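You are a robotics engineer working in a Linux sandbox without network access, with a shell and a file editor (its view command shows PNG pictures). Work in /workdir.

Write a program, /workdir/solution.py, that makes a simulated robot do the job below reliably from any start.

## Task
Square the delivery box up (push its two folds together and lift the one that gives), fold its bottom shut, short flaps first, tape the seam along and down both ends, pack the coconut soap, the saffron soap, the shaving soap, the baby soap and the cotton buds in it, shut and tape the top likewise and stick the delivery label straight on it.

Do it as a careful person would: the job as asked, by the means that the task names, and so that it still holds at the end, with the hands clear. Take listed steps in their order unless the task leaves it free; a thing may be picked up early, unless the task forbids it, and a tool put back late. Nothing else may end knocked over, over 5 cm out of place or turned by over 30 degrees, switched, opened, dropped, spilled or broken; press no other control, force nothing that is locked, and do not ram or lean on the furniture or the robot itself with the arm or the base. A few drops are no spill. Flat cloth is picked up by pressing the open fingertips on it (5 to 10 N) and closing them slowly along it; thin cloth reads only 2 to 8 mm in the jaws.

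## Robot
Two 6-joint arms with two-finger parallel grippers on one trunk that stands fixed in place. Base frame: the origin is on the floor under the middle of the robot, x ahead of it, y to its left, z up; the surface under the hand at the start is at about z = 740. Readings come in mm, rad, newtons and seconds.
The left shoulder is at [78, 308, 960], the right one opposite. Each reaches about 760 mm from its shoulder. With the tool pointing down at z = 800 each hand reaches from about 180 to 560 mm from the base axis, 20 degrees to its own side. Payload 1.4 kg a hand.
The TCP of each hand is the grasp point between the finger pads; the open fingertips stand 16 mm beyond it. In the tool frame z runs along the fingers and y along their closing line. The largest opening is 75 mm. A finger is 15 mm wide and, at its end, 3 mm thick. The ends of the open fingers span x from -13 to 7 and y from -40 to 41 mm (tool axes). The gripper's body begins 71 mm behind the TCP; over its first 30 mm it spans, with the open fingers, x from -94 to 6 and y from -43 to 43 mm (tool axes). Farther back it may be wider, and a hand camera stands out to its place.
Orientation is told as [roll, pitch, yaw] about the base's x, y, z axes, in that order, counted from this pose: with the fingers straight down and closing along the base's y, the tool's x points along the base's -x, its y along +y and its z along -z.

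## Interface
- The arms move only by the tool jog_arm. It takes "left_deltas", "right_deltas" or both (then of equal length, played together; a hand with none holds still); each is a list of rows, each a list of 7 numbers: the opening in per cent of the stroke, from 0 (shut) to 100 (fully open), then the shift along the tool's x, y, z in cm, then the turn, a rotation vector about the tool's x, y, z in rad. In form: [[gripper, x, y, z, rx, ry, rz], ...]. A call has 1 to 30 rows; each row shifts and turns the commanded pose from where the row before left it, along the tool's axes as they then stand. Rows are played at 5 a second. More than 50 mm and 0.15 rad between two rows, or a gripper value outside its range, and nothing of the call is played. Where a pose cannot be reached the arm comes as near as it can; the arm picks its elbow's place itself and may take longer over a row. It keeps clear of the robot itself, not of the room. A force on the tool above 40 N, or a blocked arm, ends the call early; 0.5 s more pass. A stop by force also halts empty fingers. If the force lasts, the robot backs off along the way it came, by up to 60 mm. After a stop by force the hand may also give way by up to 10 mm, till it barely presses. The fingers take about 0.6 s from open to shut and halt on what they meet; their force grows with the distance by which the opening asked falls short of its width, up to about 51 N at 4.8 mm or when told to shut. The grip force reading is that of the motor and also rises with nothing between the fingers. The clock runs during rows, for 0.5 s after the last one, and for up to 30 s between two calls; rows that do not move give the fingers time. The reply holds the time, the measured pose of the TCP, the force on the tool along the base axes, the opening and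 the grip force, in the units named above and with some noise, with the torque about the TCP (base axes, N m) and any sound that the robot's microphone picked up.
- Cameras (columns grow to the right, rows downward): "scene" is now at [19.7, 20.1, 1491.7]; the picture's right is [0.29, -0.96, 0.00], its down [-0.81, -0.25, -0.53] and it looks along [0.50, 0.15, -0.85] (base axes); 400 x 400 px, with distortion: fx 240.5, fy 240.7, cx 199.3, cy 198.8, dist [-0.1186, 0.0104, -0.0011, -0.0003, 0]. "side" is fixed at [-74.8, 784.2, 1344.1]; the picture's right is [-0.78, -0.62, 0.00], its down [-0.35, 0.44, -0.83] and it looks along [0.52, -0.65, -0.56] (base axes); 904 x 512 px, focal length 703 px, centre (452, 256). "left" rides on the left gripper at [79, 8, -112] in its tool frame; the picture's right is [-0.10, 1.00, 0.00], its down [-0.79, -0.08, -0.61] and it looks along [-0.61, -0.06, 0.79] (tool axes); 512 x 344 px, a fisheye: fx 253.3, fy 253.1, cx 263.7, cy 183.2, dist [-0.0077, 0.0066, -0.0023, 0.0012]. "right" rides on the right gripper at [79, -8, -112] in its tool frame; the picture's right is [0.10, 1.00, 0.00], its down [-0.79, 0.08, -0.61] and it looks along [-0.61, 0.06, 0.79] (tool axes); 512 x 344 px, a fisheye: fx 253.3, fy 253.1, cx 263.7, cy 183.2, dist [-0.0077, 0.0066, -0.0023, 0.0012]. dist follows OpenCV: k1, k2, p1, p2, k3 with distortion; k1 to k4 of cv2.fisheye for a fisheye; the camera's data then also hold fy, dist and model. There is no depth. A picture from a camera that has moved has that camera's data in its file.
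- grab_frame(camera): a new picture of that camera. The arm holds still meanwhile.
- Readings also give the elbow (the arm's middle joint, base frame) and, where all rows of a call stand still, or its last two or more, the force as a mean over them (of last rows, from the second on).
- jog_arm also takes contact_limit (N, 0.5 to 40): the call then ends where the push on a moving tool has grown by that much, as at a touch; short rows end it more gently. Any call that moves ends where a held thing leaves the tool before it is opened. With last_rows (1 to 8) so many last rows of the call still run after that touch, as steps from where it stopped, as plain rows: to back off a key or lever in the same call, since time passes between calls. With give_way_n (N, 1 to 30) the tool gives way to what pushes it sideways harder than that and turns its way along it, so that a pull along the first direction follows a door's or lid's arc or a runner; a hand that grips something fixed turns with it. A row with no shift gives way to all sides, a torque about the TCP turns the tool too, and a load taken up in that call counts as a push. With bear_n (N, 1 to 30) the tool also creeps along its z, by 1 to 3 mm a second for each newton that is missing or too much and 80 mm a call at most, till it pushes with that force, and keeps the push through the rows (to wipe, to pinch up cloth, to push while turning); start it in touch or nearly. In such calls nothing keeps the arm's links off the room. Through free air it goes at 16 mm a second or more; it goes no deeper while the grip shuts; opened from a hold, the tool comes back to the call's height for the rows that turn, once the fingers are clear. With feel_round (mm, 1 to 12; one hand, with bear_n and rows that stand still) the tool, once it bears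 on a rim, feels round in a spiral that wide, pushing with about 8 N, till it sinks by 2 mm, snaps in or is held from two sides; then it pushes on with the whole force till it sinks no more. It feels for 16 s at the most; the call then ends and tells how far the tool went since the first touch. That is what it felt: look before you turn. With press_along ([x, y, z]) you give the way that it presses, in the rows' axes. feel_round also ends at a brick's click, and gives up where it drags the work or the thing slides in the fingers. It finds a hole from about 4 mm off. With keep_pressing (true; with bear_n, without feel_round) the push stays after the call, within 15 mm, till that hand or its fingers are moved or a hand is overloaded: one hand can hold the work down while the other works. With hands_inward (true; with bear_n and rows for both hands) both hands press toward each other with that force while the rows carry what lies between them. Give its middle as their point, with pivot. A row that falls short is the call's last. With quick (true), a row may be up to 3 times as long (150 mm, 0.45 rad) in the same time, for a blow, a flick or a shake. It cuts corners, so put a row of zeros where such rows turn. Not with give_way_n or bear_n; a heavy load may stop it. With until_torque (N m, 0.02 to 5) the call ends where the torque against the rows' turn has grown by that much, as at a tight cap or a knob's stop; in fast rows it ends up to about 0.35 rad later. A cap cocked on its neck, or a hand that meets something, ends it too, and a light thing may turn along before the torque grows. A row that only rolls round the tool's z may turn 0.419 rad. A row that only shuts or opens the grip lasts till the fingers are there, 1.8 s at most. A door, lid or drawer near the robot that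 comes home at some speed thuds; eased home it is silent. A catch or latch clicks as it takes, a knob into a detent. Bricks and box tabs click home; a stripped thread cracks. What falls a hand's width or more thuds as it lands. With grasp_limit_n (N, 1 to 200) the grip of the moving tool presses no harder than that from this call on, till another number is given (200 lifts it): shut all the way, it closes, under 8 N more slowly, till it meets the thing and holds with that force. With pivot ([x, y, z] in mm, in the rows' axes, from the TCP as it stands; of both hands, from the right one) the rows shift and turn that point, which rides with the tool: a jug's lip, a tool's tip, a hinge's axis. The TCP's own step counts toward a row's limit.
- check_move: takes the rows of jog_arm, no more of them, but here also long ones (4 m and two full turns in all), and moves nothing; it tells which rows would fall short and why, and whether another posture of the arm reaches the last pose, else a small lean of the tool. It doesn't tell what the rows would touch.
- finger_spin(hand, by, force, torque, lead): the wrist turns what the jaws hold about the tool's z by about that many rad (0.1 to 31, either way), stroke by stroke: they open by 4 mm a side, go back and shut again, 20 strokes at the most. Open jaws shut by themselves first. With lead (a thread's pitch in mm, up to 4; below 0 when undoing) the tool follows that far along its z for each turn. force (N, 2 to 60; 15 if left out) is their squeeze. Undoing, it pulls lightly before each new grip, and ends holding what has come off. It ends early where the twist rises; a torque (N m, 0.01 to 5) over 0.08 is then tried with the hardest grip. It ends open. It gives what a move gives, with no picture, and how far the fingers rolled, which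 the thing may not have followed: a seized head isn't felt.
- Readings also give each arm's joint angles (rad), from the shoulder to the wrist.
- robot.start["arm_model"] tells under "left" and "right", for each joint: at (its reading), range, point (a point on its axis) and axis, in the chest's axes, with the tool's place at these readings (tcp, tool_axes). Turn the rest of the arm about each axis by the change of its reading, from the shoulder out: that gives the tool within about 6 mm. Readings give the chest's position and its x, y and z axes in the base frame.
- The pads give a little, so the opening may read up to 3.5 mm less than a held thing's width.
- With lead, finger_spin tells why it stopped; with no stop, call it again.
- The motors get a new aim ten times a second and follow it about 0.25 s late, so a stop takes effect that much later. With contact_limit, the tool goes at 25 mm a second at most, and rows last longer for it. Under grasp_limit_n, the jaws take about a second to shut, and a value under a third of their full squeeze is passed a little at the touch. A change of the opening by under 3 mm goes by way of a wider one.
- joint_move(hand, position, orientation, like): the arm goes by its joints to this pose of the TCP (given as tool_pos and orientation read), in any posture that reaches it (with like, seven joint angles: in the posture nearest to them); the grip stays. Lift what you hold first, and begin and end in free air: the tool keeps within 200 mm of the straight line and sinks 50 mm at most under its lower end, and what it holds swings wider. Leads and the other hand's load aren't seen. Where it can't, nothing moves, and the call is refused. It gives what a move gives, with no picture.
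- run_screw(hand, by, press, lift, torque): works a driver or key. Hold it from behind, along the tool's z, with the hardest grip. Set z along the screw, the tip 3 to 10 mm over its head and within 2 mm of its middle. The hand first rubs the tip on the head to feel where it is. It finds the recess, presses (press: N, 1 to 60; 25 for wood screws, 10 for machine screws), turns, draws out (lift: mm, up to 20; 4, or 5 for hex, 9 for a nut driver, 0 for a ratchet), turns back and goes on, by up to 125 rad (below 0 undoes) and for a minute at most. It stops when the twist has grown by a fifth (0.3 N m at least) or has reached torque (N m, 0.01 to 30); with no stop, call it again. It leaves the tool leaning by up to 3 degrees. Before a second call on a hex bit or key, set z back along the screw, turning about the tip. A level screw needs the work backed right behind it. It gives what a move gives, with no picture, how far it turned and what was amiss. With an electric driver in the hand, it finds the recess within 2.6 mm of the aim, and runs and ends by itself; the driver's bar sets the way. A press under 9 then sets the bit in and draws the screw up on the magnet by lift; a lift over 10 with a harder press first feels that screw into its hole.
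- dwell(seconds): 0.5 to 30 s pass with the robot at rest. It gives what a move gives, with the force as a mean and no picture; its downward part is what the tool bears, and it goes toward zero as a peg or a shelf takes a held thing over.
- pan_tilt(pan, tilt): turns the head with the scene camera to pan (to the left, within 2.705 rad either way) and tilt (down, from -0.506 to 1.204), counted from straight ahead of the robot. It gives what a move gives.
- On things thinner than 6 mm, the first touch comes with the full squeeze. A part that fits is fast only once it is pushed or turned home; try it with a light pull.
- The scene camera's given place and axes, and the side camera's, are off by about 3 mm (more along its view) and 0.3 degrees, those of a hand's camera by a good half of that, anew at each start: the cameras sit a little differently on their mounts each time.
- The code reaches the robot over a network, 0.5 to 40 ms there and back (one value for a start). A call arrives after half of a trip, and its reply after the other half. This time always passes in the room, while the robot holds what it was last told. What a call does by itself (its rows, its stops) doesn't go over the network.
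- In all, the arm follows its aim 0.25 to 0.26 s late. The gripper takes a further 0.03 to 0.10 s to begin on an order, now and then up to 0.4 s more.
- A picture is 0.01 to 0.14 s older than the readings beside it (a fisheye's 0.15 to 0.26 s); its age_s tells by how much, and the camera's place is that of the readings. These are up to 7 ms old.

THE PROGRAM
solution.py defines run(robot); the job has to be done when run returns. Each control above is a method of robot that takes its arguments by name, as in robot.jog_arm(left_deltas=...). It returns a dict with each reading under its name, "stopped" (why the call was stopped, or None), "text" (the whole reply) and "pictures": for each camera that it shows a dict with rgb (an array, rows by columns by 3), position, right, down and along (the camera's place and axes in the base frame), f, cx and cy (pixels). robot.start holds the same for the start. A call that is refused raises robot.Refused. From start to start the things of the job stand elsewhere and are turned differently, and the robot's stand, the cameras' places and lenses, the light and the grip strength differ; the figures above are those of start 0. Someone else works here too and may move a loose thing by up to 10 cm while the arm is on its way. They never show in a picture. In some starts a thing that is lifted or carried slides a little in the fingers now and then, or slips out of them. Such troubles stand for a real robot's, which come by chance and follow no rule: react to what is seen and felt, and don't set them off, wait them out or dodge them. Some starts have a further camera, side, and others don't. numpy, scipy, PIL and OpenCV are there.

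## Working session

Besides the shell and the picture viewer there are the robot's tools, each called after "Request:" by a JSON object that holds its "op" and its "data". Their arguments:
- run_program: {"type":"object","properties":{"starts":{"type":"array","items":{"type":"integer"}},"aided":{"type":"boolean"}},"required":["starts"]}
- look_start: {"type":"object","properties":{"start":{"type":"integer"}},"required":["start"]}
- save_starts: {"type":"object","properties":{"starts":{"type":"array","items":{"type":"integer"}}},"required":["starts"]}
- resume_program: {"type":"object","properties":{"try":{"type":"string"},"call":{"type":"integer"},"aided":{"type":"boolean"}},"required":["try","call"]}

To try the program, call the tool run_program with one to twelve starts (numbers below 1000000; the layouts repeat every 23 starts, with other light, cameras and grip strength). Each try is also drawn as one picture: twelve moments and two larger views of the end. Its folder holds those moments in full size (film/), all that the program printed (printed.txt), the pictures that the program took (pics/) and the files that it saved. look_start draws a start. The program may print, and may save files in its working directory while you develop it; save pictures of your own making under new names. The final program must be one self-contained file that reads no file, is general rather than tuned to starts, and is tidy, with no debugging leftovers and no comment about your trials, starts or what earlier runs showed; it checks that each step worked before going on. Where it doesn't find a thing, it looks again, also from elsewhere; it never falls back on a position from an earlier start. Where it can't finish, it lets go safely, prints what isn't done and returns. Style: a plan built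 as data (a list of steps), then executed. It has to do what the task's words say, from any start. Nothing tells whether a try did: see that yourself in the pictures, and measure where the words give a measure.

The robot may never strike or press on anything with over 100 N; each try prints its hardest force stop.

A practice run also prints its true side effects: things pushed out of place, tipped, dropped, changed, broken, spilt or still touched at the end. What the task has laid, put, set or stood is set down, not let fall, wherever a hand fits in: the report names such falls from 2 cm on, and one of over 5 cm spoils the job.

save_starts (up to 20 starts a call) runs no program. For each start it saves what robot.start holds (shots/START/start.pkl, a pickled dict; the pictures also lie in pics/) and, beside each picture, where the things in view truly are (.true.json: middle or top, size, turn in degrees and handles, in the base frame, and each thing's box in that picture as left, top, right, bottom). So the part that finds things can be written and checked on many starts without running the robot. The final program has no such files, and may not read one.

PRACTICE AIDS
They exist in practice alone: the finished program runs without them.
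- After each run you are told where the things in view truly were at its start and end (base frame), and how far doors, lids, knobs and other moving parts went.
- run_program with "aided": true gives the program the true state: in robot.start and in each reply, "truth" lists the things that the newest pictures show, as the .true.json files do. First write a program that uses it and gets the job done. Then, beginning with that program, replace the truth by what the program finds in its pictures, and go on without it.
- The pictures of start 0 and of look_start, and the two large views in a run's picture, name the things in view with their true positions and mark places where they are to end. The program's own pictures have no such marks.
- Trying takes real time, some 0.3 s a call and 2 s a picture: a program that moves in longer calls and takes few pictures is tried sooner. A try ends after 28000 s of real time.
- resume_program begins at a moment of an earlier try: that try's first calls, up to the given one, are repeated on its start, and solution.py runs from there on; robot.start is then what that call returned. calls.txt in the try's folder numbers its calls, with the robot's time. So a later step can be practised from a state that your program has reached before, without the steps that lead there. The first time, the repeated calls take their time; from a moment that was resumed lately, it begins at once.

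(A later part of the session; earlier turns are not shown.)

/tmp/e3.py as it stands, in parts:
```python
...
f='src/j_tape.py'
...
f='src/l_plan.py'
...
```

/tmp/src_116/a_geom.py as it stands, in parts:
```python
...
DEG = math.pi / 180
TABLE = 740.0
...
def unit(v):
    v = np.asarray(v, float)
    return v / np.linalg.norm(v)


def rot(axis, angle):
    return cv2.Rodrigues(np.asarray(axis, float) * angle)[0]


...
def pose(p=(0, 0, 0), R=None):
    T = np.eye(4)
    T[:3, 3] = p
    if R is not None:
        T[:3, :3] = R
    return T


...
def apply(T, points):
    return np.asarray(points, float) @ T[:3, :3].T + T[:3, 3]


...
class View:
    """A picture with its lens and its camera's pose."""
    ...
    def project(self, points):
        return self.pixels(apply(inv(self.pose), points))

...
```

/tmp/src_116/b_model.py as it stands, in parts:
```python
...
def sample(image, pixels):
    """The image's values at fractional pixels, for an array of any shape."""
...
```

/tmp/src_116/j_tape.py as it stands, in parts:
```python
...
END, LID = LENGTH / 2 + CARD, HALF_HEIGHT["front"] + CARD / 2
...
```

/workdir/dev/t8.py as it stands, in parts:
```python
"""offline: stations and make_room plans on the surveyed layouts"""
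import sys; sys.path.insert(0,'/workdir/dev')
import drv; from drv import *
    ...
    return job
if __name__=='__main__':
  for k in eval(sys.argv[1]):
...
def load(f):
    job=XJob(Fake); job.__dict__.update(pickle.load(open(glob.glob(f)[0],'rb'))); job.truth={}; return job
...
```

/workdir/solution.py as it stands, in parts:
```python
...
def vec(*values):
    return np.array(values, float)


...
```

View /workdir/runs/116_start161/film.png

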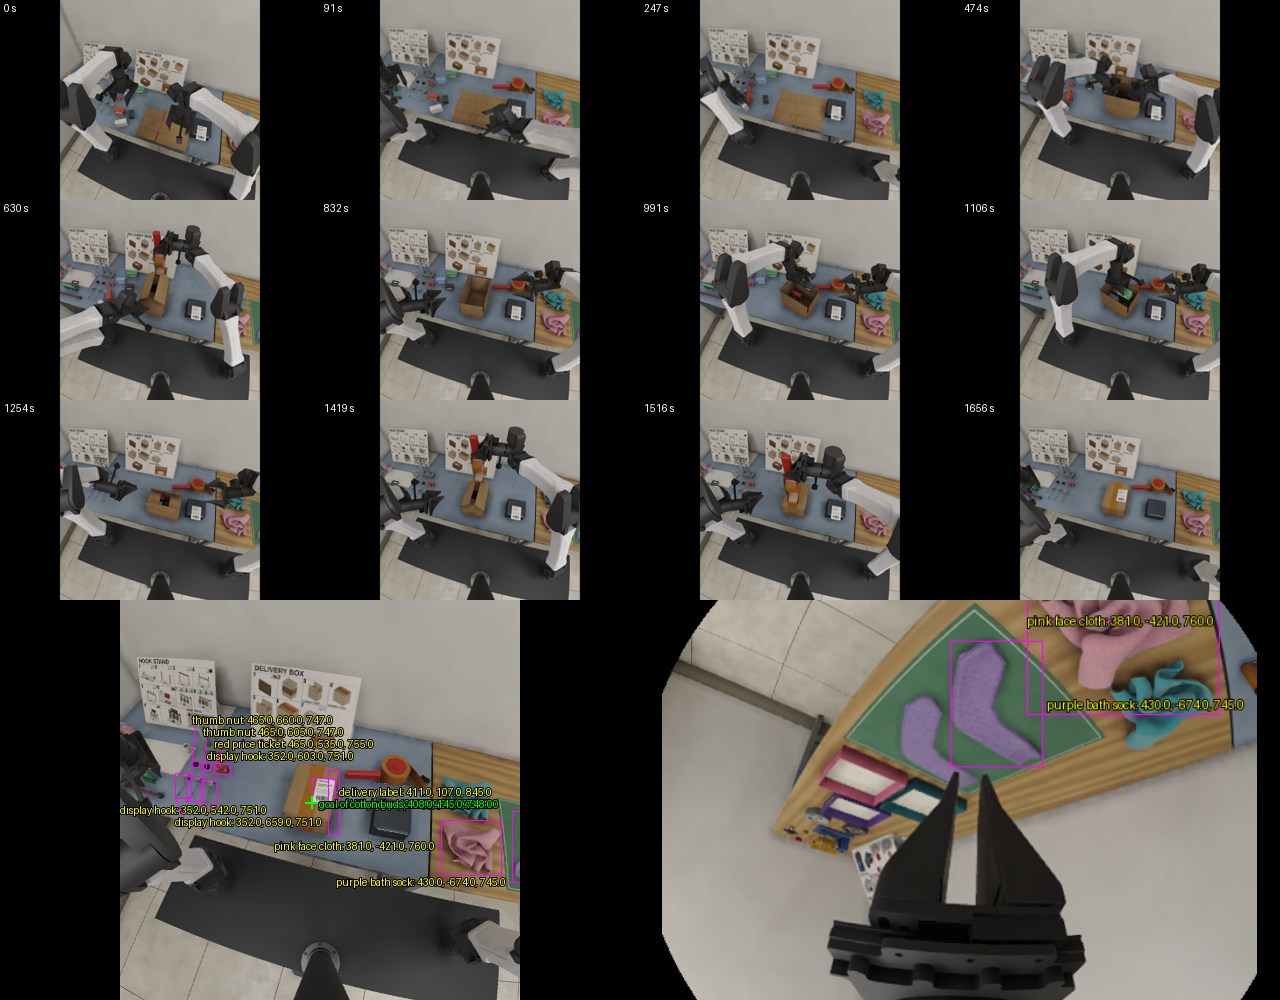

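```bash
cd /workdir; cat runs/116_start161/pics/981_scene.json | head -c 500; cat > /tmp/m116.py <<'EOF'
import sys; sys.path.insert(0,'/workdir/dev')
from t8 import *
import json
E={161:(408,145,3),162:(436,117,-1),163:(425,113,-2),164:(419,123,-1),165:(408,135,0),168:(415,75,-10),169:(420,114,-2),172:(425,53,-12),176:(425,136,1),177:(462,83,-5),179:(421,122,0),182:(407,126,2)}
def view(f):
    d=json.load(open(f[:-3]+'json')); d['rgb']=cv2.imread(f)[...,::-1].copy(); return View(d)
def pics(s,c): return sorted(glob.glob(f'runs/116_start{s}/pics/*_{c}.png'),key=lambda f:int(os.path.basename(f).split('_')[0]))
def face(v,F,which,k=1.4):
    a,b=np.meshgrid(np.arange(108,-104,-1/k) if which=='top' else np.arange(56,-56,-1/k),np.arange(75,-75,-1/k),indexing='ij')
    P=np.dstack([a,b,0*a+LID] if which=='top' else [0*a+(END if which=='far' else -END),b,a])
    im=sample(v.rgb,v.project(apply(F,P))).astype(float); return (255*np.clip(im/np.percentile(im,85)*.8,0,1)).astype(np.uint8)
if __name__=='__main__':
    T=[]
    for s,(x,y,w) in E.items():
        F=pose((x,y,TABLE+LID),rot(Z,w*DEG)); v=view(pics(s,'scene')[-1])
        im=np.vstack([face(v,F,'top'),face(v,F,'near')]).copy(); cv2.putText(im,str(s),(4,16),0,.55,(255,255,255),1); T.append(im)
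    cv2.imwrite('view/end116.jpg',np.vstack([np.hstack(T[:6]),np.hstack(T[6:])])[...,::-1])
EOF
dev/py /tmp/m116.py
```

```text
{"position": [18.4, 16.5, 1489.4], "right": [0.2476, -0.9689, 0.0], "down": [-0.8404, -0.2148, -0.4976], "along": [0.4821, 0.1232, -0.8674], "f": 238.3, "cx": 199.3, "cy": 198.8, "fy": 238.5, "dist": [-0.1186, 0.0104, -0.0011, -0.0003, 0], "model": "radial", "age_s": 0.019}
```

View /workdir/view/end116.jpg

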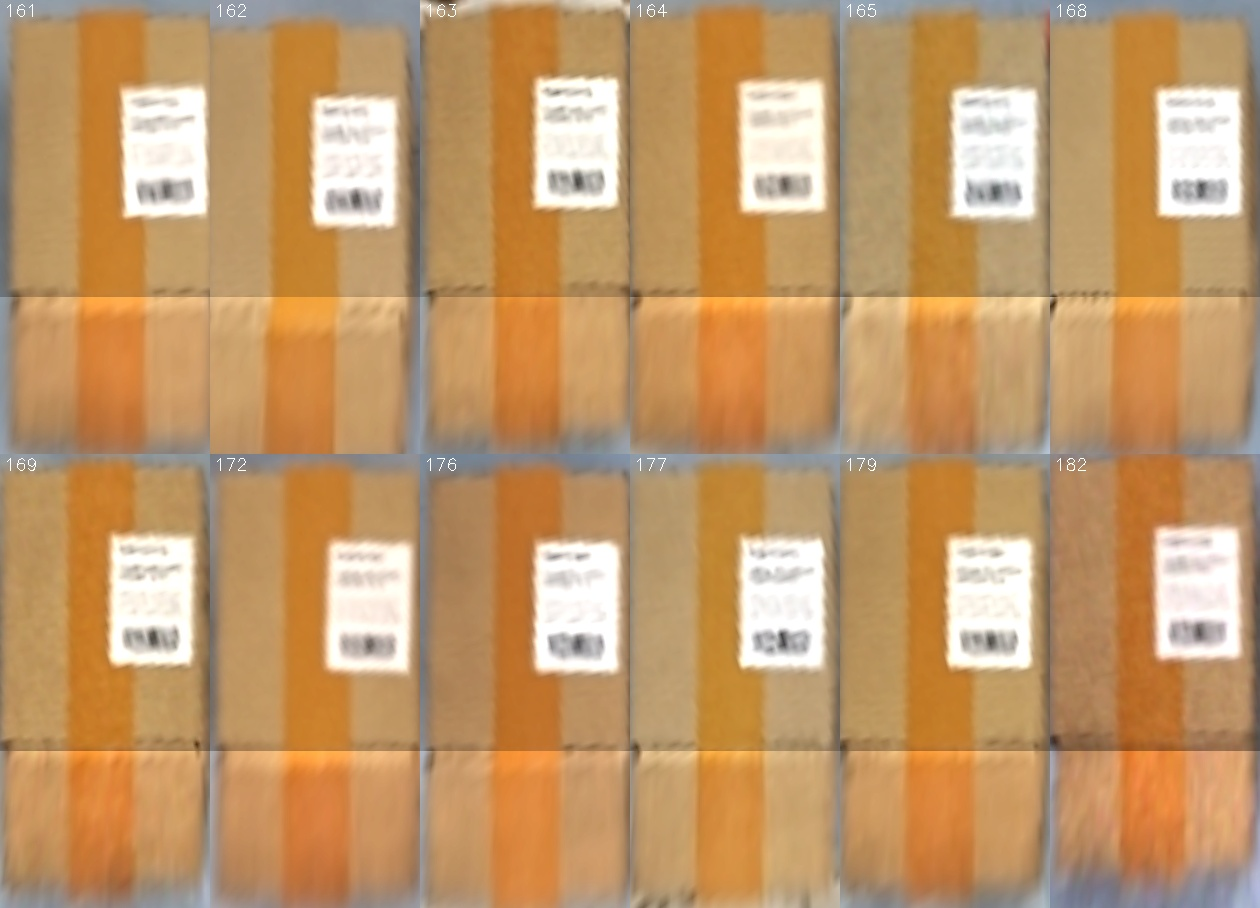

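```bash
cd /workdir; cat > /tmp/m116b.py <<'EOF'
import sys; sys.path.insert(0,'/tmp')
from m116 import *
T=[]
for s,(x,y,w) in E.items():
    F=pose((x,y,TABLE+LID),rot(Z,w*DEG)); P=apply(F,(END,0,0)); c=[]
    for f in pics(s,'left')[-9:]+pics(s,'right')[-12:]:
        v=view(f); way=v.pose[:3,3]-P; p=v.project(P)
        if 10<p[0]<500 and 10<p[1]<334: c.append((unit(way)@F[:3,0],f))
    print(s,[(round(a,2),os.path.basename(f)) for a,f in sorted(c)[::-1][:3]])
EOF
dev/py /tmp/m116b.py; grep -c . runs/116_start161/calls.txt; grep -v "jog_arm$\|grab_frame$\|dwell$" runs/116_start*/calls.txt | head -20; sed -n 1,147p src/k_label.py | grep -n "def check_label" -A22
```

```text
161 [(np.float64(0.09), '827_right.png'), (np.float64(0.05), '941_right.png'), (np.float64(0.04), '822_right.png')]
162 [(np.float64(0.26), '765_right.png'), (np.float64(0.21), '760_right.png'), (np.float64(0.21), '889_right.png')]
163 [(np.float64(0.04), '1014_right.png'), (np.float64(0.04), '875_right.png'), (np.float64(-0.28), '1056_right.png')]
164 [(np.float64(0.23), '851_right.png'), (np.float64(0.18), '999_right.png'), (np.float64(-0.28), '1041_right.png')]
165 [(np.float64(0.15), '957_right.png'), (np.float64(0.11), '1071_right.png'), (np.float64(0.09), '953_right.png')]
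168 [(np.float64(0.45), '782_right.png'), (np.float64(0.41), '915_right.png'), (np.float64(-0.28), '958_right.png')]
169 [(np.float64(0.21), '1100_right.png'), (np.float64(-0.28), '1143_right.png'), (np.float64(-0.44), '1105_right.png')]
172 [(np.float64(0.4), '868_right.png'), (np.float64(0.36), '1058_right.png'), (np.float64(-0.41), '1076_left.png')]
176 [(np.float64(0.21), '1023_right.png'), (np.float64(0.18), '1011_right.png'), (np.float64(0.17), '1039_right.png')]
177 [(np.float64(0.25), '1035_right.png'), (np.float64(0.19), '1065_right.png'), (np.float64(0.15), '1047_right.png')]
179 [(np.float64(0.26), '841_right.png'), (np.float64(0.21), '958_right.png'), (np.float64(0.19), '836_right.png')]
182 [(np.float64(0.07), '974_right.png'), (np.float64(-0.32), '993_right.png'), (np.float64(-0.33), '1035_right.png')]
943
runs/116_start161/calls.txt:2 5.4 s pan_tilt
runs/116_start161/calls.txt:386 709.9 s joint_move
runs/116_start161/calls.txt:387 710.7 s joint_move
runs/116_start161/calls.txt:388 711.5 s joint_move
runs/116_start161/calls.txt:390 715.2 s joint_move
runs/116_start161/calls.txt:392 716.7 s joint_move
runs/116_start161/calls.txt:403 741.4 s joint_move
runs/116_start161/calls.txt:404 742.3 s joint_move
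runs/116_start161/calls.txt:405 743.1 s joint_move
runs/116_start161/calls.txt:407 746.6 s joint_move
runs/116_start161/calls.txt:880 1525.8 s joint_move
runs/116_start161/calls.txt:881 1526.6 s joint_move
runs/116_start161/calls.txt:882 1527.5 s joint_move
runs/116_start161/calls.txt:884 1531.2 s joint_move
runs/116_start161/calls.txt:886 1532.6 s joint_move
runs/116_start162/calls.txt:2 5.2 s pan_tilt
runs/116_start162/calls.txt:325 592.2 s joint_move
runs/116_start162/calls.txt:326 593.0 s joint_move
runs/116_start162/calls.txt:327 593.8 s joint_move
runs/116_start162/calls.txt:329 597.5 s joint_move
138:def check_label(job):
139-    views = job.watch_box()
140-    job.see_box(views, rigid=True)
141-    D = label_place(job)
142-    kind = Kind("white", placed(pose((0, 0, D[2, 3] - TABLE)), LABEL), range(0, 180, 10))
143-    T, score = kind.find(views, where=block_distance(job.box.blocks, FLOOR + 5 * Z) < 10)
144-    skew = wrap(heading(T[:3, 0]) - heading(D[:3, 0]), math.pi) / DEG
145-    job.note("label", score, skew, (T - D)[:2, 3])
146-    if score < SURE or abs(skew) > 8:
147-        raise Trouble("the label does not show straight on the box")
```

```bash
cd /workdir; grep -n "joint_move" -B12 -A8 solution.py | head -60; cat > /tmp/m116b.py <<'EOF'
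import sys; sys.path.insert(0,'/tmp')
from m116 import *
T=[]
for s,(x,y,w) in E.items():
    F=pose((x,y,TABLE+LID),rot(Z,w*DEG)); P=apply(F,(END,0,0)); c=[]
    R=pics(s,'right'); last=int(os.path.basename(R[-1]).split('_')[0])
    for f in R[-12:]:
        if last-int(os.path.basename(f).split('_')[0])>85: continue
        v=view(f); way=v.pose[:3,3]-P; p=v.project(P)
        if 10<p[0]<500 and 10<p[1]<334: c.append((unit(way)@F[:3,0],f))
    v=view(max(c)[1]); p=v.project(P); k=2.0
    im=cv2.warpAffine(v.rgb,np.array([[k,0,150-k*p[0]],[0,k,150-k*p[1]]]),(300,300),flags=cv2.INTER_CUBIC); im=(255*(im/255.)**.6).astype(np.uint8)
    cv2.putText(im,str(s),(4,16),0,.55,(255,255,255),1); T.append(im)
cv2.imwrite('view/far116.jpg',np.vstack([np.hstack(T[i:i+4]) for i in (0,4,8)])[...,::-1])
EOF
dev/py /tmp/m116b.py
```

```text
623-                    arm.aim, command = track[min(index, len(track) - 1)]
624-                    change, arm.command = inv(arm.command) @ command, command
625-                    row = np.r_[100 * arm.opening / STROKE, change[:3, 3] / 10, rotvec(change)]
626-                    rows[hand + "_deltas"].append(row.tolist())
627-            reply = self.call("jog_arm", **rows, **options)
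628-            if reply["stopped"] or "out of reach" in reply["text"]:
629-                for hand in tracks:
630-                    self._stay(hand)
631-                raise Stopped(reply["stopped"] or "a hand could not go all the way")
632-
633-    def _by_joints(self, hand, command):
634-        arm, turn = self.arms[hand], Rotation.from_matrix(command[:3, :3] @ DOWN).as_euler("xyz")
635:        self.call("joint_move", hand=hand, position=command[:3, 3].tolist(), orientation=turn.tolist(), like=arm.angles)
636-        arm.command = command
637-
638-    def _stay(self, hand):
639-        """Tells the hand to stay where it is, so that the next rows start from a known pose."""
640-        arm = self.arms[hand]
641-        arm.command = arm.reading
642-        arm.aim = Aim(arm.tool())
643-        self.most_sag = SAFE_SAG if arm.weight else self.most_sag
```

View /workdir/view/far116.jpg

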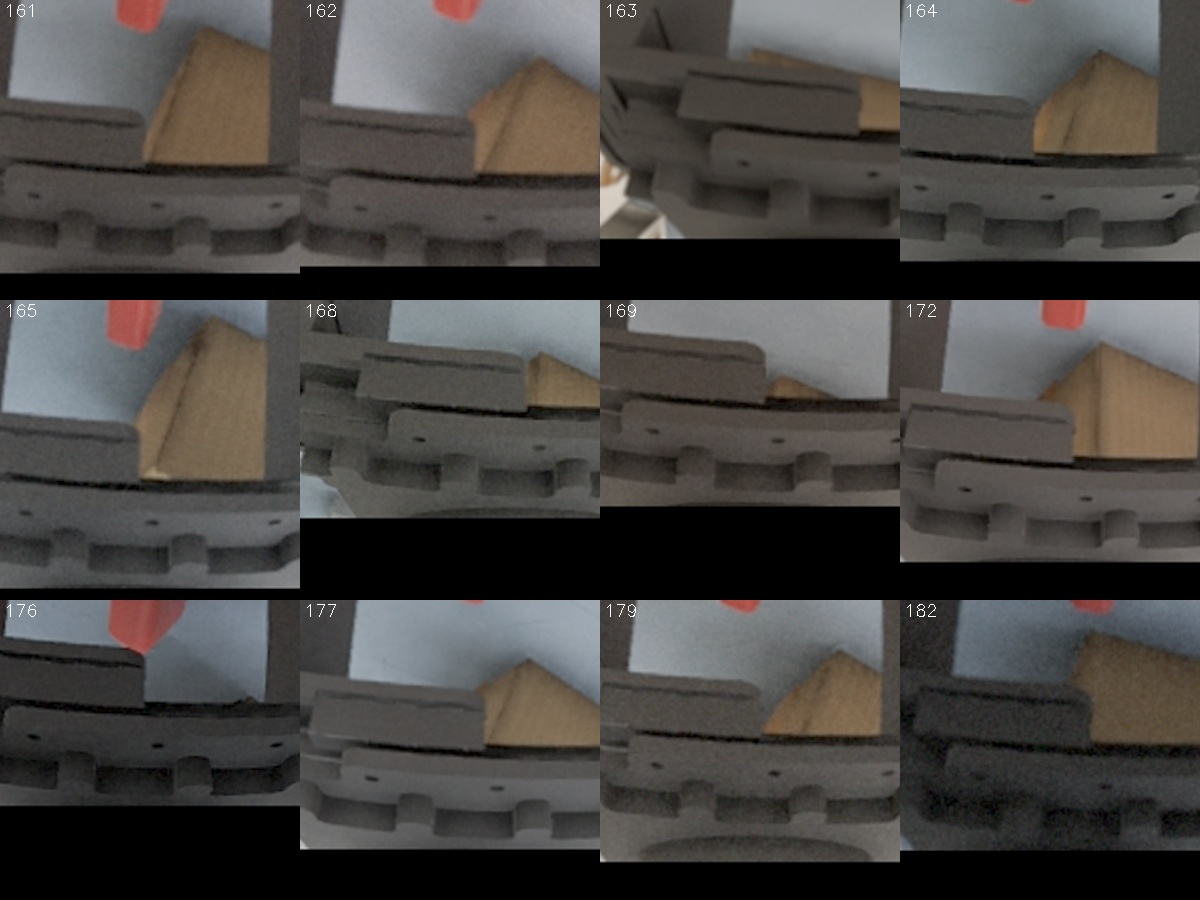

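```bash
cd /workdir; cat > /tmp/m116c.py <<'EOF'
import sys; sys.path.insert(0,'/tmp')
from m116 import *
def crop(f,P,size,w=210,h=150):
    v=view(f); p=v.project(P); k=h/(size*v.f/np.linalg.norm(v.pose[:3,3]-P)) if hasattr(v,'f') and np.ndim(v.f)==0 else h/(size*245/np.linalg.norm(v.pose[:3,3]-P))
    im=cv2.warpAffine(v.rgb,np.array([[k,0,w/2-k*p[0]],[0,k,h/2-k*p[1]]]),(w,h),flags=cv2.INTER_CUBIC).astype(float); return (255*np.clip(im/np.percentile(im,90)*.85,0,1)).astype(np.uint8)
T=[]
for s,(x,y,w) in E.items():
    C=[l.split() for l in open(f'runs/116_start{s}/calls.txt')]; G=[float(c[1]) for c in C if c[3]=='grab_frame']
    A=sorted(glob.glob(f'runs/116_start{s}/pics/*.png'),key=lambda f:int(os.path.basename(f).split('_')[0]))[-len(G):]
    J=[float(c[1]) for c in C if c[3]=='joint_move']; end=float(C[-1][1]); t=max(j for j in J if j<end-600)
    sc=[(g,i) for i,(g,f) in enumerate(zip(G,A)) if 'scene' in f and i+2<len(A) and 'left' in A[i+1] and 'right' in A[i+2]]
    i=min((g,i) for g,i in sc if g>t)[1]; k=min(sc,key=lambda e:abs(e[0]-(min(j for j in J if j>end-600)-240)))[1]
    T.append(np.vstack([crop(A[i],vec(x,y,860),330),crop(A[k+1],vec(400,90,790),300),crop(A[k+2],vec(400,90,790),300)])); cv2.putText(T[-1],str(s),(4,16),0,.55,(255,255,0),1)
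cv2.imwrite('view/bottom116.jpg',np.vstack([np.hstack(T[:6]),np.hstack(T[6:])])[...,::-1])
EOF
dev/py /tmp/m116c.py; cmp solution.py /tmp/solution_116.py && echo same
```

```text
sameTraceback (most recent call last):
  File "/tmp/m116c.py", line 12, in <module>
    i=min((g,i) for g,i in sc if g>t)[1]; k=min(sc,key=lambda e:abs(e[0]-(min(j for j in J if j>end-600)-240)))[1]
                                            ~~~^^^^^^^^^^^^^^^^^^^^^^^^^^^^^^^^^^^^^^^^^^^^^^^^^^^^^^^^^^^^^^^^
  File "/tmp/m116c.py", line 12, in <lambda>
    i=min((g,i) for g,i in sc if g>t)[1]; k=min(sc,key=lambda e:abs(e[0]-(min(j for j in J if j>end-600)-240)))[1]
                                                                          ~~~^^^^^^^^^^^^^^^^^^^^^^^^^^^
ValueError: min() iterable argument is empty
```

View /workdir/view/bottom116.jpg

```text
The path /workdir/view/bottom116.jpg does not exist. Please provide a valid path.
```

```bash
cd /workdir; sed -i 's/(min(j for j in J if j>end-600)-240)/(end-400)/; s/t=max(j for j in J if j<end-600)/t=max((j for j in J if j<end-600),default=end-880)/' /tmp/m116c.py; dev/py /tmp/m116c.py
```

```text
(no output)
```

View /workdir/view/bottom116.jpg

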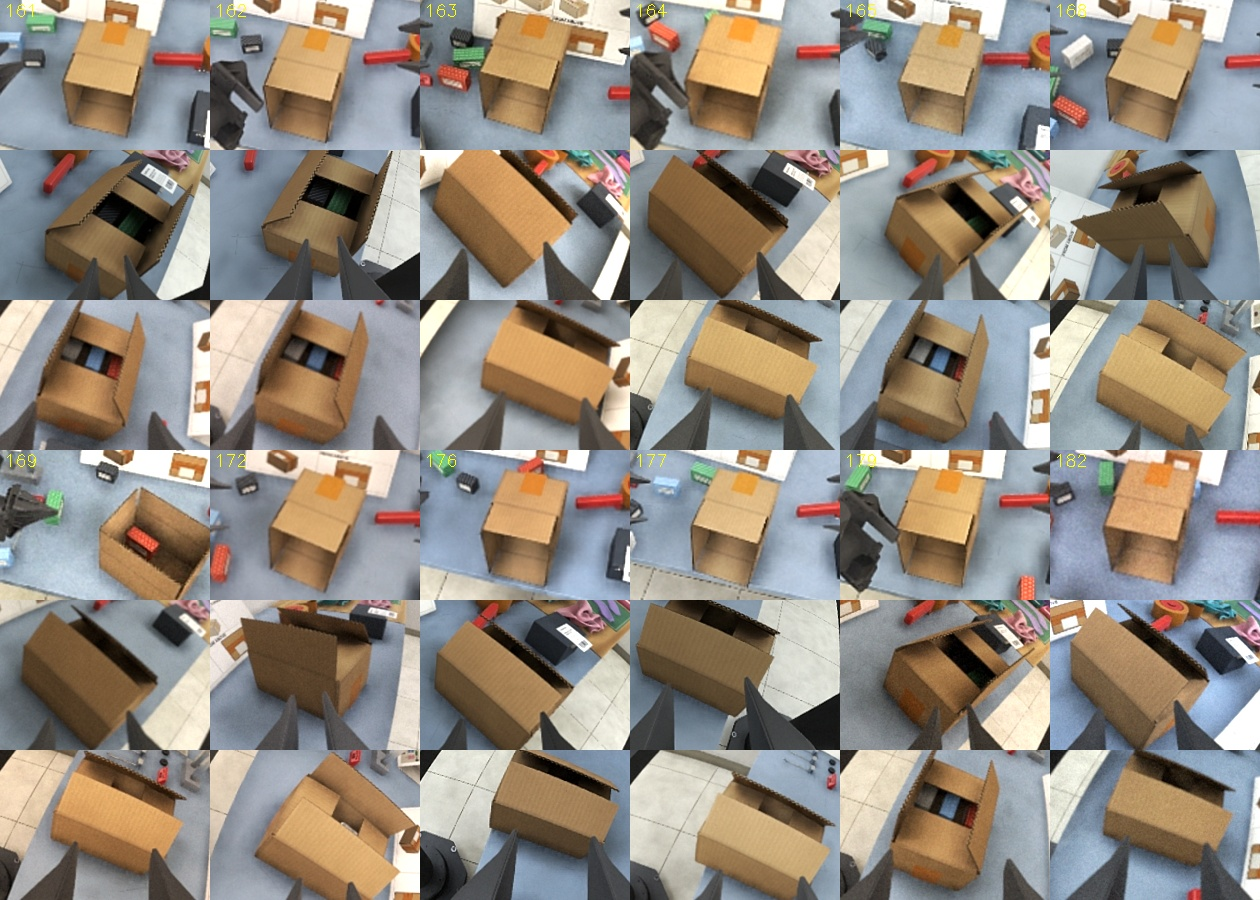

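Request:
{"op": "run_program", "data": {"starts": [166,167,170,171,173,174,175,178,180,181,183]}}

```text
start 166: the program ran to its end; ended at 1737 s after 965 calls; force stops 0; side effects: none; picture: runs/117_start166/film.png
truly, at the start (base frame, mm): delivery box middle [307.0, 164.0, 742.0], turned -93.0 degrees; coconut soap middle [260.0, 342.0, 766.0], turned 88.0 degrees; delivery box inside top [262.0, 166.0, 813.0], turned -93.0 degrees; saffron soap middle [519.0, 413.0, 766.0], turned -18.0 degrees; shaving soap middle [389.0, 353.0, 760.0], turned 97.0 degrees; baby soap middle [497.0, 189.0, 764.0], turned 84.0 degrees; cotton buds middle [505.0, 324.0, 762.0], turned 47.0 degrees; delivery label middle [219.0, -145.0, 815.0], turned -89.0 degrees; delivery box back wall middle [300.0, 24.0, 751.0], turned to 178.0 degrees (shut 90.0, open 0.0); delivery box back bottom flap middle [214.0, 28.0, 751.0], turned to 0.0 degrees (shut 90.0, open 0.0); delivery box back top flap middle [387.0, 20.0, 751.0], turned to 0.0 degrees (shut 90.0, open 0.0); display hook middle [302.0, 492.0, 751.0], turned -87.0 degrees; label feeder middle [257.0, -144.0, 777.0], turned -89.0 degrees; delivery box front bottom flap middle [220.0, 168.0, 742.0], turned to 0.0 degrees (shut 90.0, open 0.0); delivery box left wall middle [308.0, 194.0, 748.0], turned to 2.0 degrees (shut 90.0, open 0.0); delivery box left bottom flap middle [226.0, 198.0, 748.0], turned to 0.0 degrees (shut 90.0, open 0.0)
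truly, at the end (base frame, mm): delivery box middle [411.0, 201.0, 792.0], turned 0.0 degrees; coconut soap middle [462.0, 174.0, 773.0], turned -1.0 degrees; delivery box inside top [412.0, 129.0, 748.0], turned 0.0 degrees; saffron soap middle [463.0, 79.0, 773.0], turned -179.0 degrees; shaving soap middle [367.0, 103.0, 767.0], turned 180.0 degrees; baby soap middle [464.0, 131.0, 771.0], turned 0.0 degrees; cotton buds middle [361.0, 154.0, 769.0], turned 0.0 degrees; delivery label middle [417.0, 166.0, 845.0], turned -89.0 degrees; display hook middle [302.0, 492.0, 751.0], turned -87.0 degrees; pink face cloth middle [331.0, -471.0, 760.0], its own corners [[265.0, -403.0, 748.0], [256.0, -530.0, 744.0], [408.0, -547.0, 745.0], [409.0, -369.0, 743.0]], 33% lying open; display hook middle [302.0, 553.0, 751.0], turned -92.0 degrees; display hook middle [302.0, 609.0, 751.0], turned -88.0 degrees; red price ticket middle [415.0, 485.0, 755.0], turned -87.0 degrees; thumb nut middle [415.0, 555.0, 747.0], turned -90.0 degrees; square upright middle [505.0, 525.0, 828.0], turned -90.0 degrees; thumb nut middle [415.0, 610.0, 747.0], turned -90.0 degrees
truly, parts that move: delivery box back wall turns from 90 (shut) to 0 (open) degrees: 178 at the start, 45 to 178 on the way, 90.8 at the end; delivery box back bottom flap turns from 90 (shut) to 0 (open) degrees: 0 at the start, 0 to 90.3 on the way, 90 at the end; delivery box back top flap turns from 90 (shut) to 0 (open) degrees: 0 at the start, -1.8 to 90.3 on the way, 89.9 at the end; delivery box front bottom flap turns from 90 (shut) to 0 (open) degrees: 0 at the start, -1.3 to 90.3 on the way, 90 at the end; delivery box left wall turns from 90 (shut) to 0 (open) degrees: 2 at the start, 2 to 135 on the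 way, 89.2 at the end; delivery box left bottom flap turns from 90 (shut) to 0 (open) degrees: 0 at the start, 0 to 144.2 on the way, 89.7 at the end; delivery box front top flap turns from 90 (shut) to 0 (open) degrees: 0 at the start, -1.6 to 90.3 on the way, 90.2 at the end; delivery box left top flap turns from 90 (shut) to 0 (open) degrees: 0 at the start, 0 to 122.5 on the way, 89.9 at the end

start 167: the program ran to its end; ended at 1842 s after 1099 calls; force stops 1, the hardest at 40 N; side effects: none; picture: runs/117_start167/film.png
truly, at the start (base frame, mm): coconut soap middle [461.0, 246.0, 766.0], turned 20.0 degrees; delivery box inside top [420.0, 87.0, 813.0], turned -86.0 degrees; saffron soap middle [621.0, 308.0, 766.0], turned 115.0 degrees; shaving soap middle [473.0, 329.0, 760.0], turned 120.0 degrees; baby soap middle [661.0, 202.0, 764.0], turned -60.0 degrees; cotton buds middle [734.0, 313.0, 762.0], turned 89.0 degrees; delivery label middle [538.0, -210.0, 815.0], turned -96.0 degrees; delivery box back bottom flap middle [388.0, -55.0, 751.0], turned to 0.0 degrees (shut 90.0, open 0.0); delivery box right bottom flap middle [393.0, -85.0, 744.0], turned to -0.0 degrees (shut 90.0, open 0.0); delivery box left bottom flap middle [381.0, 114.0, 748.0], turned to 0.0 degrees (shut 90.0, open 0.0); delivery box front bottom flap middle [379.0, 84.0, 742.0], turned to 0.0 degrees (shut 90.0, open 0.0); delivery box back wall middle [474.0, -50.0, 751.0], turned to 178.0 degrees (shut 90.0, open 0.0); delivery box left wall middle [463.0, 120.0, 748.0], turned to 2.0 degrees (shut 90.0, open 0.0); delivery box right wall middle [476.0, -80.0, 744.0], turned to 2.0 degrees (shut 90.0, open 0.0); delivery box left top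 flap middle [545.0, 125.0, 748.0], turned to 0.0 degrees (shut 90.0, open 0.0); display hook middle [502.0, 442.0, 751.0], turned -87.0 degrees
truly, at the end (base frame, mm): delivery box middle [457.0, -2.0, 792.0], turned 173.0 degrees; coconut soap middle [408.0, 27.0, 773.0], turned -9.0 degrees; delivery box inside top [465.0, 69.0, 748.0], turned 173.0 degrees; saffron soap middle [422.0, 118.0, 773.0], turned -7.0 degrees; shaving soap middle [512.0, 93.0, 767.0], turned -5.0 degrees; baby soap middle [413.0, 77.0, 771.0], turned -8.0 degrees; cotton buds middle [511.0, 37.0, 769.0], turned -7.0 degrees; delivery label middle [461.0, 34.0, 845.0], turned -97.0 degrees; pink face cloth middle [531.0, -521.0, 760.0], its own corners [[465.0, -453.0, 748.0], [456.0, -580.0, 744.0], [608.0, -597.0, 745.0], [609.0, -419.0, 743.0]], 33% lying open; display hook middle [502.0, 503.0, 751.0], turned -92.0 degrees; display hook middle [502.0, 559.0, 751.0], turned -88.0 degrees; display hook middle [502.0, 442.0, 751.0], turned -87.0 degrees; cross bar middle [440.0, 760.0, 752.0], turned -89.0 degrees; header sign middle [498.0, 760.0, 778.0], turned -91.0 degrees
truly, parts that move: delivery box back bottom flap turns from 90 (shut) to 0 (open) degrees: 0 at the start, -0.6 to 90.3 on the way, 90 at the end; delivery box right bottom flap turns from 90 (shut) to 0 (open) degrees: -0 at the start, -0 to 144.6 on the way, 89.7 at the end; delivery box left bottom flap turns from 90 (shut) to 0 (open) degrees: 0 at the start, 0 to 140.7 on the way, 89.7 at the end; delivery box front bottom flap turns from 90 (shut) to 0 (open) degrees: 0 at the start, 0 to 90.3 on the way, 90 at the end; delivery box back wall turns from 90 (shut) to 0 (open) degrees: 178 at the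 start, 45 to 178 on the way, 90.9 at the end; delivery box left wall turns from 90 (shut) to 0 (open) degrees: 2 at the start, 2 to 135 on the way, 89.1 at the end; delivery box right wall turns from 90 (shut) to 0 (open) degrees: 2 at the start, 2 to 135 on the way, 89.1 at the end; delivery box left top flap turns from 90 (shut) to 0 (open) degrees: 0 at the start, 0 to 122.9 on the way, 89.9 at the end

start 170: the program ran to its end; ended at 1354 s after 801 calls; force stops 0; side effects: none; picture: runs/117_start170/film.png
truly, at the start (base frame, mm): delivery box middle [312.0, 64.0, 742.0], turned -78.0 degrees; coconut soap middle [274.0, 240.0, 766.0], turned -108.0 degrees; delivery box inside top [268.0, 54.0, 813.0], turned -78.0 degrees; saffron soap middle [363.0, 229.0, 766.0], turned 80.0 degrees; shaving soap middle [527.0, 27.0, 760.0], turned 174.0 degrees; baby soap middle [465.0, 234.0, 764.0], turned 142.0 degrees; cotton buds middle [535.0, 114.0, 762.0], turned 97.0 degrees; delivery label middle [312.0, -307.0, 815.0], turned -114.0 degrees; delivery box back bottom flap middle [257.0, -91.0, 751.0], turned to 0.0 degrees (shut 90.0, open 0.0); delivery box back wall middle [342.0, -73.0, 751.0], turned to 178.0 degrees (shut 90.0, open 0.0); delivery box right bottom flap middle [267.0, -120.0, 744.0], turned to -0.0 degrees (shut 90.0, open 0.0); delivery box right wall middle [348.0, -103.0, 744.0], turned to 2.0 degrees (shut 90.0, open 0.0); delivery box front bottom flap middle [227.0, 45.0, 742.0], turned to 0.0 degrees (shut 90.0, open 0.0); delivery box left top flap middle [386.0, 111.0, 748.0], turned to 0.0 degrees (shut 90.0, open 0.0); red price ticket middle [415.0, 335.0, 755.0], turned -87.0 degrees;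 display hook middle [302.0, 342.0, 751.0], turned -87.0 degrees
truly, at the end (base frame, mm): delivery box middle [400.0, -22.0, 792.0], turned -91.0 degrees; coconut soap middle [280.0, 26.0, 773.0], turned 87.0 degrees; delivery box inside top [328.0, -21.0, 748.0], turned -91.0 degrees; saffron soap middle [381.0, 25.0, 773.0], turned 91.0 degrees; shaving soap middle [357.0, -68.0, 767.0], turned 90.0 degrees; baby soap middle [329.0, 27.0, 771.0], turned 89.0 degrees; cotton buds middle [301.0, -75.0, 769.0], turned 89.0 degrees; delivery label middle [312.0, -307.0, 815.0], turned -114.0 degrees; display hook middle [302.0, 459.0, 751.0], turned -88.0 degrees; header sign middle [298.0, 660.0, 778.0], turned -91.0 degrees; pink face cloth middle [331.0, -621.0, 760.0], its own corners [[266.0, -553.0, 748.0], [257.0, -680.0, 744.0], [409.0, -697.0, 745.0], [409.0, -519.0, 743.0]], 33% lying open; display hook middle [302.0, 404.0, 751.0], turned -92.0 degrees; cross bar middle [240.0, 660.0, 752.0], turned -89.0 degrees; label feeder middle [346.0, -322.0, 777.0], turned -114.0 degrees; thumb nut middle [415.0, 460.0, 747.0], turned -90.0 degrees; display hook middle [302.0, 342.0, 751.0], turned -87.0 degrees
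truly, parts that move: delivery box back bottom flap turns from 90 (shut) to 0 (open) degrees: 0 at the start, -1.6 to 90.4 on the way, 90 at the end; delivery box back wall turns from 90 (shut) to 0 (open) degrees: 178 at the start, 45 to 178 on the way, 92.7 at the end; delivery box right bottom flap turns from 90 (shut) to 0 (open) degrees: -0 at the start, -0 to 145 on the way, 89.7 at the end; delivery box right wall turns from 90 (shut) to 0 (open) degrees: 2 at the start, 2 to 135 on the way, 87.3 at the end; delivery box front bottom flap turns from 90 (shut) to 0 (open) degrees: 0 at the start, 0 to 90.3 on the way, 90 at the end; delivery box left top flap turns from 90 (shut) to 0 (open) degrees: 0 at the start, 0 to 115.7 on the way, 69.3 at the end; delivery box back top flap turns from 90 (shut) to 0 (open) degrees: 0 at the start, -0.6 to 1.7 on the way, -0.4 at the end; delivery box right top flap turns from 90 (shut) to 0 (open) degrees: -0 at the start, -0 to 117.5 on the way, 70.4 at the end
Stopped: the hands have no room to hold the short flaps down. Not done: tuck the top's short flaps under; fold the top's long flaps; tape the top seam down its far end; tape the top flaps shut; tape the top seam all along; tape the top seam down its near end; lay the tape gun down; put the tape gun back; stick the label on; check the label; take the hands clear.

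start 171: the program ran to its end; ended at 1668 s after 948 calls; force stops 0; side effects: none; picture: runs/117_start171/film.png
truly, at the start (base frame, mm): delivery box middle [402.0, 87.0, 742.0], turned -91.0 degrees; coconut soap middle [417.0, 260.0, 766.0], turned 170.0 degrees; delivery box inside top [357.0, 88.0, 813.0], turned -91.0 degrees; saffron soap middle [532.0, 393.0, 766.0], turned 111.0 degrees; shaving soap middle [291.0, 264.0, 760.0], turned 147.0 degrees; baby soap middle [511.0, 242.0, 764.0], turned -62.0 degrees; cotton buds middle [576.0, 264.0, 762.0], turned -91.0 degrees; delivery label middle [309.0, -257.0, 815.0], turned -101.0 degrees; label feeder middle [346.0, -264.0, 777.0], turned -101.0 degrees; pink face cloth middle [381.0, -521.0, 760.0], its own corners [[316.0, -453.0, 748.0], [307.0, -580.0, 744.0], [459.0, -597.0, 745.0], [459.0, -419.0, 743.0]], 33% lying open; delivery box left bottom flap middle [320.0, 119.0, 748.0], turned to 0.0 degrees (shut 90.0, open 0.0); display hook middle [352.0, 442.0, 751.0], turned -87.0 degrees; delivery box front bottom flap middle [316.0, 89.0, 742.0], turned to 0.0 degrees (shut 90.0, open 0.0); delivery box left wall middle [403.0, 117.0, 748.0], turned to 2.0 degrees (shut 90.0, open 0.0); display hook middle [352.0, 504.0, 751.0], turned -92.0 degrees; red price ticket middle [465.0, 435.0, 755.0], turned -87.0 degrees
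truly, at the end (base frame, mm): delivery box middle [414.0, 38.0, 792.0], turned 176.0 degrees; coconut soap middle [363.0, 61.0, 773.0], turned 173.0 degrees; delivery box inside top [419.0, 110.0, 748.0], turned 176.0 degrees; saffron soap middle [371.0, 158.0, 773.0], turned 179.0 degrees; shaving soap middle [462.0, 132.0, 767.0], turned -2.0 degrees; baby soap middle [367.0, 112.0, 771.0], turned -4.0 degrees; cotton buds middle [465.0, 81.0, 769.0], turned 176.0 degrees; delivery label middle [420.0, 73.0, 845.0], turned -93.0 degrees; pink face cloth middle [381.0, -521.0, 760.0], its own corners [[316.0, -453.0, 748.0], [307.0, -580.0, 744.0], [459.0, -597.0, 745.0], [459.0, -419.0, 743.0]], 33% lying open; display hook middle [352.0, 504.0, 751.0], turned -92.0 degrees; display hook middle [352.0, 559.0, 751.0], turned -88.0 degrees; display hook middle [352.0, 442.0, 751.0], turned -87.0 degrees; thumb nut middle [465.0, 505.0, 747.0], turned -90.0 degrees; thumb nut middle [465.0, 560.0, 747.0], turned -90.0 degrees; red price ticket middle [465.0, 435.0, 755.0], turned -87.0 degrees; header sign middle [348.0, 760.0, 778.0], turned -91.0 degrees
truly, parts that move: delivery box left bottom flap turns from 90 (shut) to 0 (open) degrees: 0 at the start, 0 to 144.3 on the way, 89.7 at the end; delivery box front bottom flap turns from 90 (shut) to 0 (open) degrees: 0 at the start, 0 to 90.3 on the way, 90 at the end; delivery box left wall turns from 90 (shut) to 0 (open) degrees: 2 at the start, 2 to 135 on the way, 89.4 at the end; delivery box left top flap turns from 90 (shut) to 0 (open) degrees: 0 at the start, 0 to 123 on the way, 89.9 at the end; delivery box back bottom flap turns from 90 (shut) to 0 (open) degrees: 0 at the start, -1.7 to 90.4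 on the way, 90 at the end; delivery box front top flap turns from 90 (shut) to 0 (open) degrees: 0 at the start, -1.7 to 90.3 on the way, 90.2 at the end; delivery box back wall turns from 90 (shut) to 0 (open) degrees: 178 at the start, 45 to 178 on the way, 90.6 at the end; delivery box back top flap turns from 90 (shut) to 0 (open) degrees: 0 at the start, 0 to 90.3 on the way, 89.9 at the end

start 173: the program ran to its end; ended at 1783 s after 1017 calls; force stops 0; side effects: none; picture: runs/117_start173/film.png
truly, at the start (base frame, mm): delivery box middle [410.0, 150.0, 742.0], turned -90.0 degrees; coconut soap middle [274.0, 317.0, 766.0], turned -174.0 degrees; delivery box inside top [365.0, 150.0, 813.0], turned -90.0 degrees; saffron soap middle [327.0, 389.0, 766.0], turned 160.0 degrees; shaving soap middle [458.0, 298.0, 760.0], turned 34.0 degrees; baby soap middle [546.0, 274.0, 764.0], turned -6.0 degrees; cotton buds middle [491.0, 387.0, 762.0], turned 168.0 degrees; delivery label middle [313.0, -185.0, 815.0], turned -90.0 degrees; delivery box back bottom flap middle [324.0, 10.0, 751.0], turned to 0.0 degrees (shut 90.0, open 0.0); delivery box back wall middle [410.0, 10.0, 751.0], turned to 178.0 degrees (shut 90.0, open 0.0); delivery box front bottom flap middle [324.0, 150.0, 742.0], turned to 0.0 degrees (shut 90.0, open 0.0); delivery box left bottom flap middle [328.0, 180.0, 748.0], turned to 0.0 degrees (shut 90.0, open 0.0); label feeder middle [351.0, -185.0, 777.0], turned -90.0 degrees; delivery box left wall middle [410.0, 180.0, 748.0], turned to 2.0 degrees (shut 90.0, open 0.0); delivery box back top flap middle [496.0, 10.0, 751.0], turned to 0.0 degrees (shut 90.0, open 0.0); display hook middle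 [352.0, 492.0, 751.0], turned -87.0 degrees
truly, at the end (base frame, mm): delivery box middle [420.0, 63.0, 792.0], turned -177.0 degrees; coconut soap middle [366.0, 86.0, 773.0], turned -178.0 degrees; delivery box inside top [416.0, 134.0, 748.0], turned -177.0 degrees; saffron soap middle [363.0, 181.0, 773.0], turned -174.0 degrees; shaving soap middle [460.0, 161.0, 767.0], turned -177.0 degrees; baby soap middle [363.0, 127.0, 771.0], turned 3.0 degrees; cotton buds middle [466.0, 108.0, 769.0], turned 3.0 degrees; delivery label middle [417.0, 98.0, 845.0], turned -87.0 degrees; display hook middle [352.0, 492.0, 751.0], turned -87.0 degrees; pink face cloth middle [381.0, -471.0, 760.0], its own corners [[315.0, -403.0, 748.0], [306.0, -530.0, 744.0], [458.0, -547.0, 745.0], [459.0, -369.0, 743.0]], 33% lying open; display hook middle [352.0, 553.0, 751.0], turned -92.0 degrees; display hook middle [352.0, 609.0, 751.0], turned -88.0 degrees; red price ticket middle [465.0, 485.0, 755.0], turned -87.0 degrees; thumb nut middle [465.0, 555.0, 747.0], turned -90.0 degrees; thumb nut middle [465.0, 610.0, 747.0], turned -90.0 degrees; square upright middle [555.0, 525.0, 828.0], turned -90.0 degrees
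truly, parts that move: delivery box back bottom flap turns from 90 (shut) to 0 (open) degrees: 0 at the start, -1.6 to 90.3 on the way, 90 at the end; delivery box back wall turns from 90 (shut) to 0 (open) degrees: 178 at the start, 45 to 178 on the way, 90.9 at the end; delivery box front bottom flap turns from 90 (shut) to 0 (open) degrees: 0 at the start, 0 to 90.3 on the way, 90 at the end; delivery box left bottom flap turns from 90 (shut) to 0 (open) degrees: 0 at the start, 0 to 141.8 on the way, 89.7 at the end; delivery box left wall turns from 90 (shut) to 0 (open) degrees: 2 at the start, 2 to 135 on the way, 89.1 at the end; delivery box back top flap turns from 90 (shut) to 0 (open) degrees: 0 at the start, -1.9 to 90.3 on the way, 89.9 at the end; delivery box left top flap turns from 90 (shut) to 0 (open) degrees: 0 at the start, 0 to 127.9 on the way, 89.9 at the end; delivery box front top flap turns from 90 (shut) to 0 (open) degrees: 0 at the start, -1.5 to 90.3 on the way, 90.2 at the end

start 174: the program ran to its end; ended at 1609 s after 945 calls; force stops 0; side effects: none; picture: runs/117_start174/film.png
truly, at the start (base frame, mm): coconut soap middle [473.0, 356.0, 766.0], turned 163.0 degrees; delivery box inside top [424.0, 124.0, 813.0], turned -84.0 degrees; saffron soap middle [639.0, 263.0, 766.0], turned -99.0 degrees; shaving soap middle [709.0, 292.0, 760.0], turned -136.0 degrees; baby soap middle [624.0, 160.0, 764.0], turned 101.0 degrees; cotton buds middle [710.0, 371.0, 762.0], turned 177.0 degrees; delivery label middle [503.0, -238.0, 815.0], turned -115.0 degrees; delivery box back bottom flap middle [396.0, -19.0, 751.0], turned to 0.0 degrees (shut 90.0, open 0.0); delivery box left bottom flap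 middle [383.0, 150.0, 748.0], turned to 0.0 degrees (shut 90.0, open 0.0); delivery box right bottom flap middle [403.0, -49.0, 744.0], turned to -0.0 degrees (shut 90.0, open 0.0); delivery box front bottom flap middle [382.0, 120.0, 742.0], turned to 0.0 degrees (shut 90.0, open 0.0); delivery box left wall middle [465.0, 159.0, 748.0], turned to 2.0 degrees (shut 90.0, open 0.0); delivery box back wall middle [482.0, -11.0, 751.0], turned to 178.0 degrees (shut 90.0, open 0.0); delivery box right wall middle [485.0, -41.0, 744.0], turned to 2.0 degrees (shut 90.0, open 0.0); delivery box left top flap middle [547.0, 167.0, 748.0], turned to 0.0 degrees (shut 90.0, open 0.0); delivery box front top flap middle [554.0, 137.0, 742.0], turned to 0.0 degrees (shut 90.0, open 0.0)
truly, at the end (base frame, mm): delivery box middle [384.0, 0.0, 861.0], turned -45.0 degrees; coconut soap middle [434.0, 390.0, 766.0], turned -113.0 degrees; delivery box inside top [434.0, 51.0, 906.0], turned -45.0 degrees; saffron soap middle [639.0, 263.0, 766.0], turned -99.0 degrees; shaving soap middle [709.0, 292.0, 760.0], turned -136.0 degrees; baby soap middle [538.0, 381.0, 764.0], turned 98.0 degrees; cotton buds middle [710.0, 371.0, 762.0], turned 177.0 degrees; delivery label middle [500.0, -241.0, 815.0], turned -113.0 degrees; pink face cloth middle [531.0, -521.0, 760.0], its own corners [[465.0, -453.0, 748.0], [456.0, -580.0, 744.0], [608.0, -597.0, 745.0], [609.0, -419.0, 743.0]], 33% lying open; display hook middle [502.0, 503.0, 751.0], turned -92.0 degrees; display hook middle [502.0, 559.0, 751.0], turned -88.0 degrees; display hook middle [502.0, 442.0, 751.0], turned -87.0 degrees; cross bar middle [440.0, 760.0, 752.0], turned -89.0 degrees; delivery box left wall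 middle [362.0, 123.0, 861.0], turned to 90.4 degrees (shut 90.0, open 0.0); header sign middle [498.0, 760.0, 778.0], turned -91.0 degrees
truly, parts that move: delivery box back bottom flap turns from 90 (shut) to 0 (open) degrees: 0 at the start, 0 to 90.3 on the way, 52.2 at the end; delivery box left bottom flap turns from 90 (shut) to 0 (open) degrees: 0 at the start, 0 to 144.4 on the way, 87.3 at the end; delivery box right bottom flap turns from 90 (shut) to 0 (open) degrees: -0 at the start, -0 to 141.6 on the way, 86.5 at the end; delivery box front bottom flap turns from 90 (shut) to 0 (open) degrees: 0 at the start, -1.7 to 90.3 on the way, 42.9 at the end; delivery box left wall turns from 90 (shut) to 0 (open) degrees: 2 at the start, 2 to 135 on the way, 90.4 at the end; delivery box back wall turns from 90 (shut) to 0 (open) degrees: 178 at the start, 45 to 178 on the way, 89.6 at the end; delivery box right wall turns from 90 (shut) to 0 (open) degrees: 2 at the start, 2 to 135 on the way, 90.4 at the end; delivery box left top flap turns from 90 (shut) to 0 (open) degrees: 0 at the start, 0 to 1.4 on the way, 1.3 at the end
Stopped: too little tape came off on the box's end. Not done: tape the bottom seam down its far end; tape the bottom flaps shut; tape the bottom seam all along; tape the bottom seam down its near end; lay the tape gun down; turn the box over; pack the coconut soap; pack the saffron soap; pack the shaving soap; pack the baby soap; pack the cotton buds; fold the top's short flaps; tuck the top's short flaps under; fold the top's long flaps; tape the top seam down its far end; tape the top flaps shut; tape the top seam all along; tape the top seam down its near end; lay the tape gun down; put the tape gun back; stick the label on; check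 the label; take the hands clear.

start 175: the program ran to its end; ended at 2056 s after 1155 calls; force stops 0; side effects: none; picture: runs/117_start175/film.png
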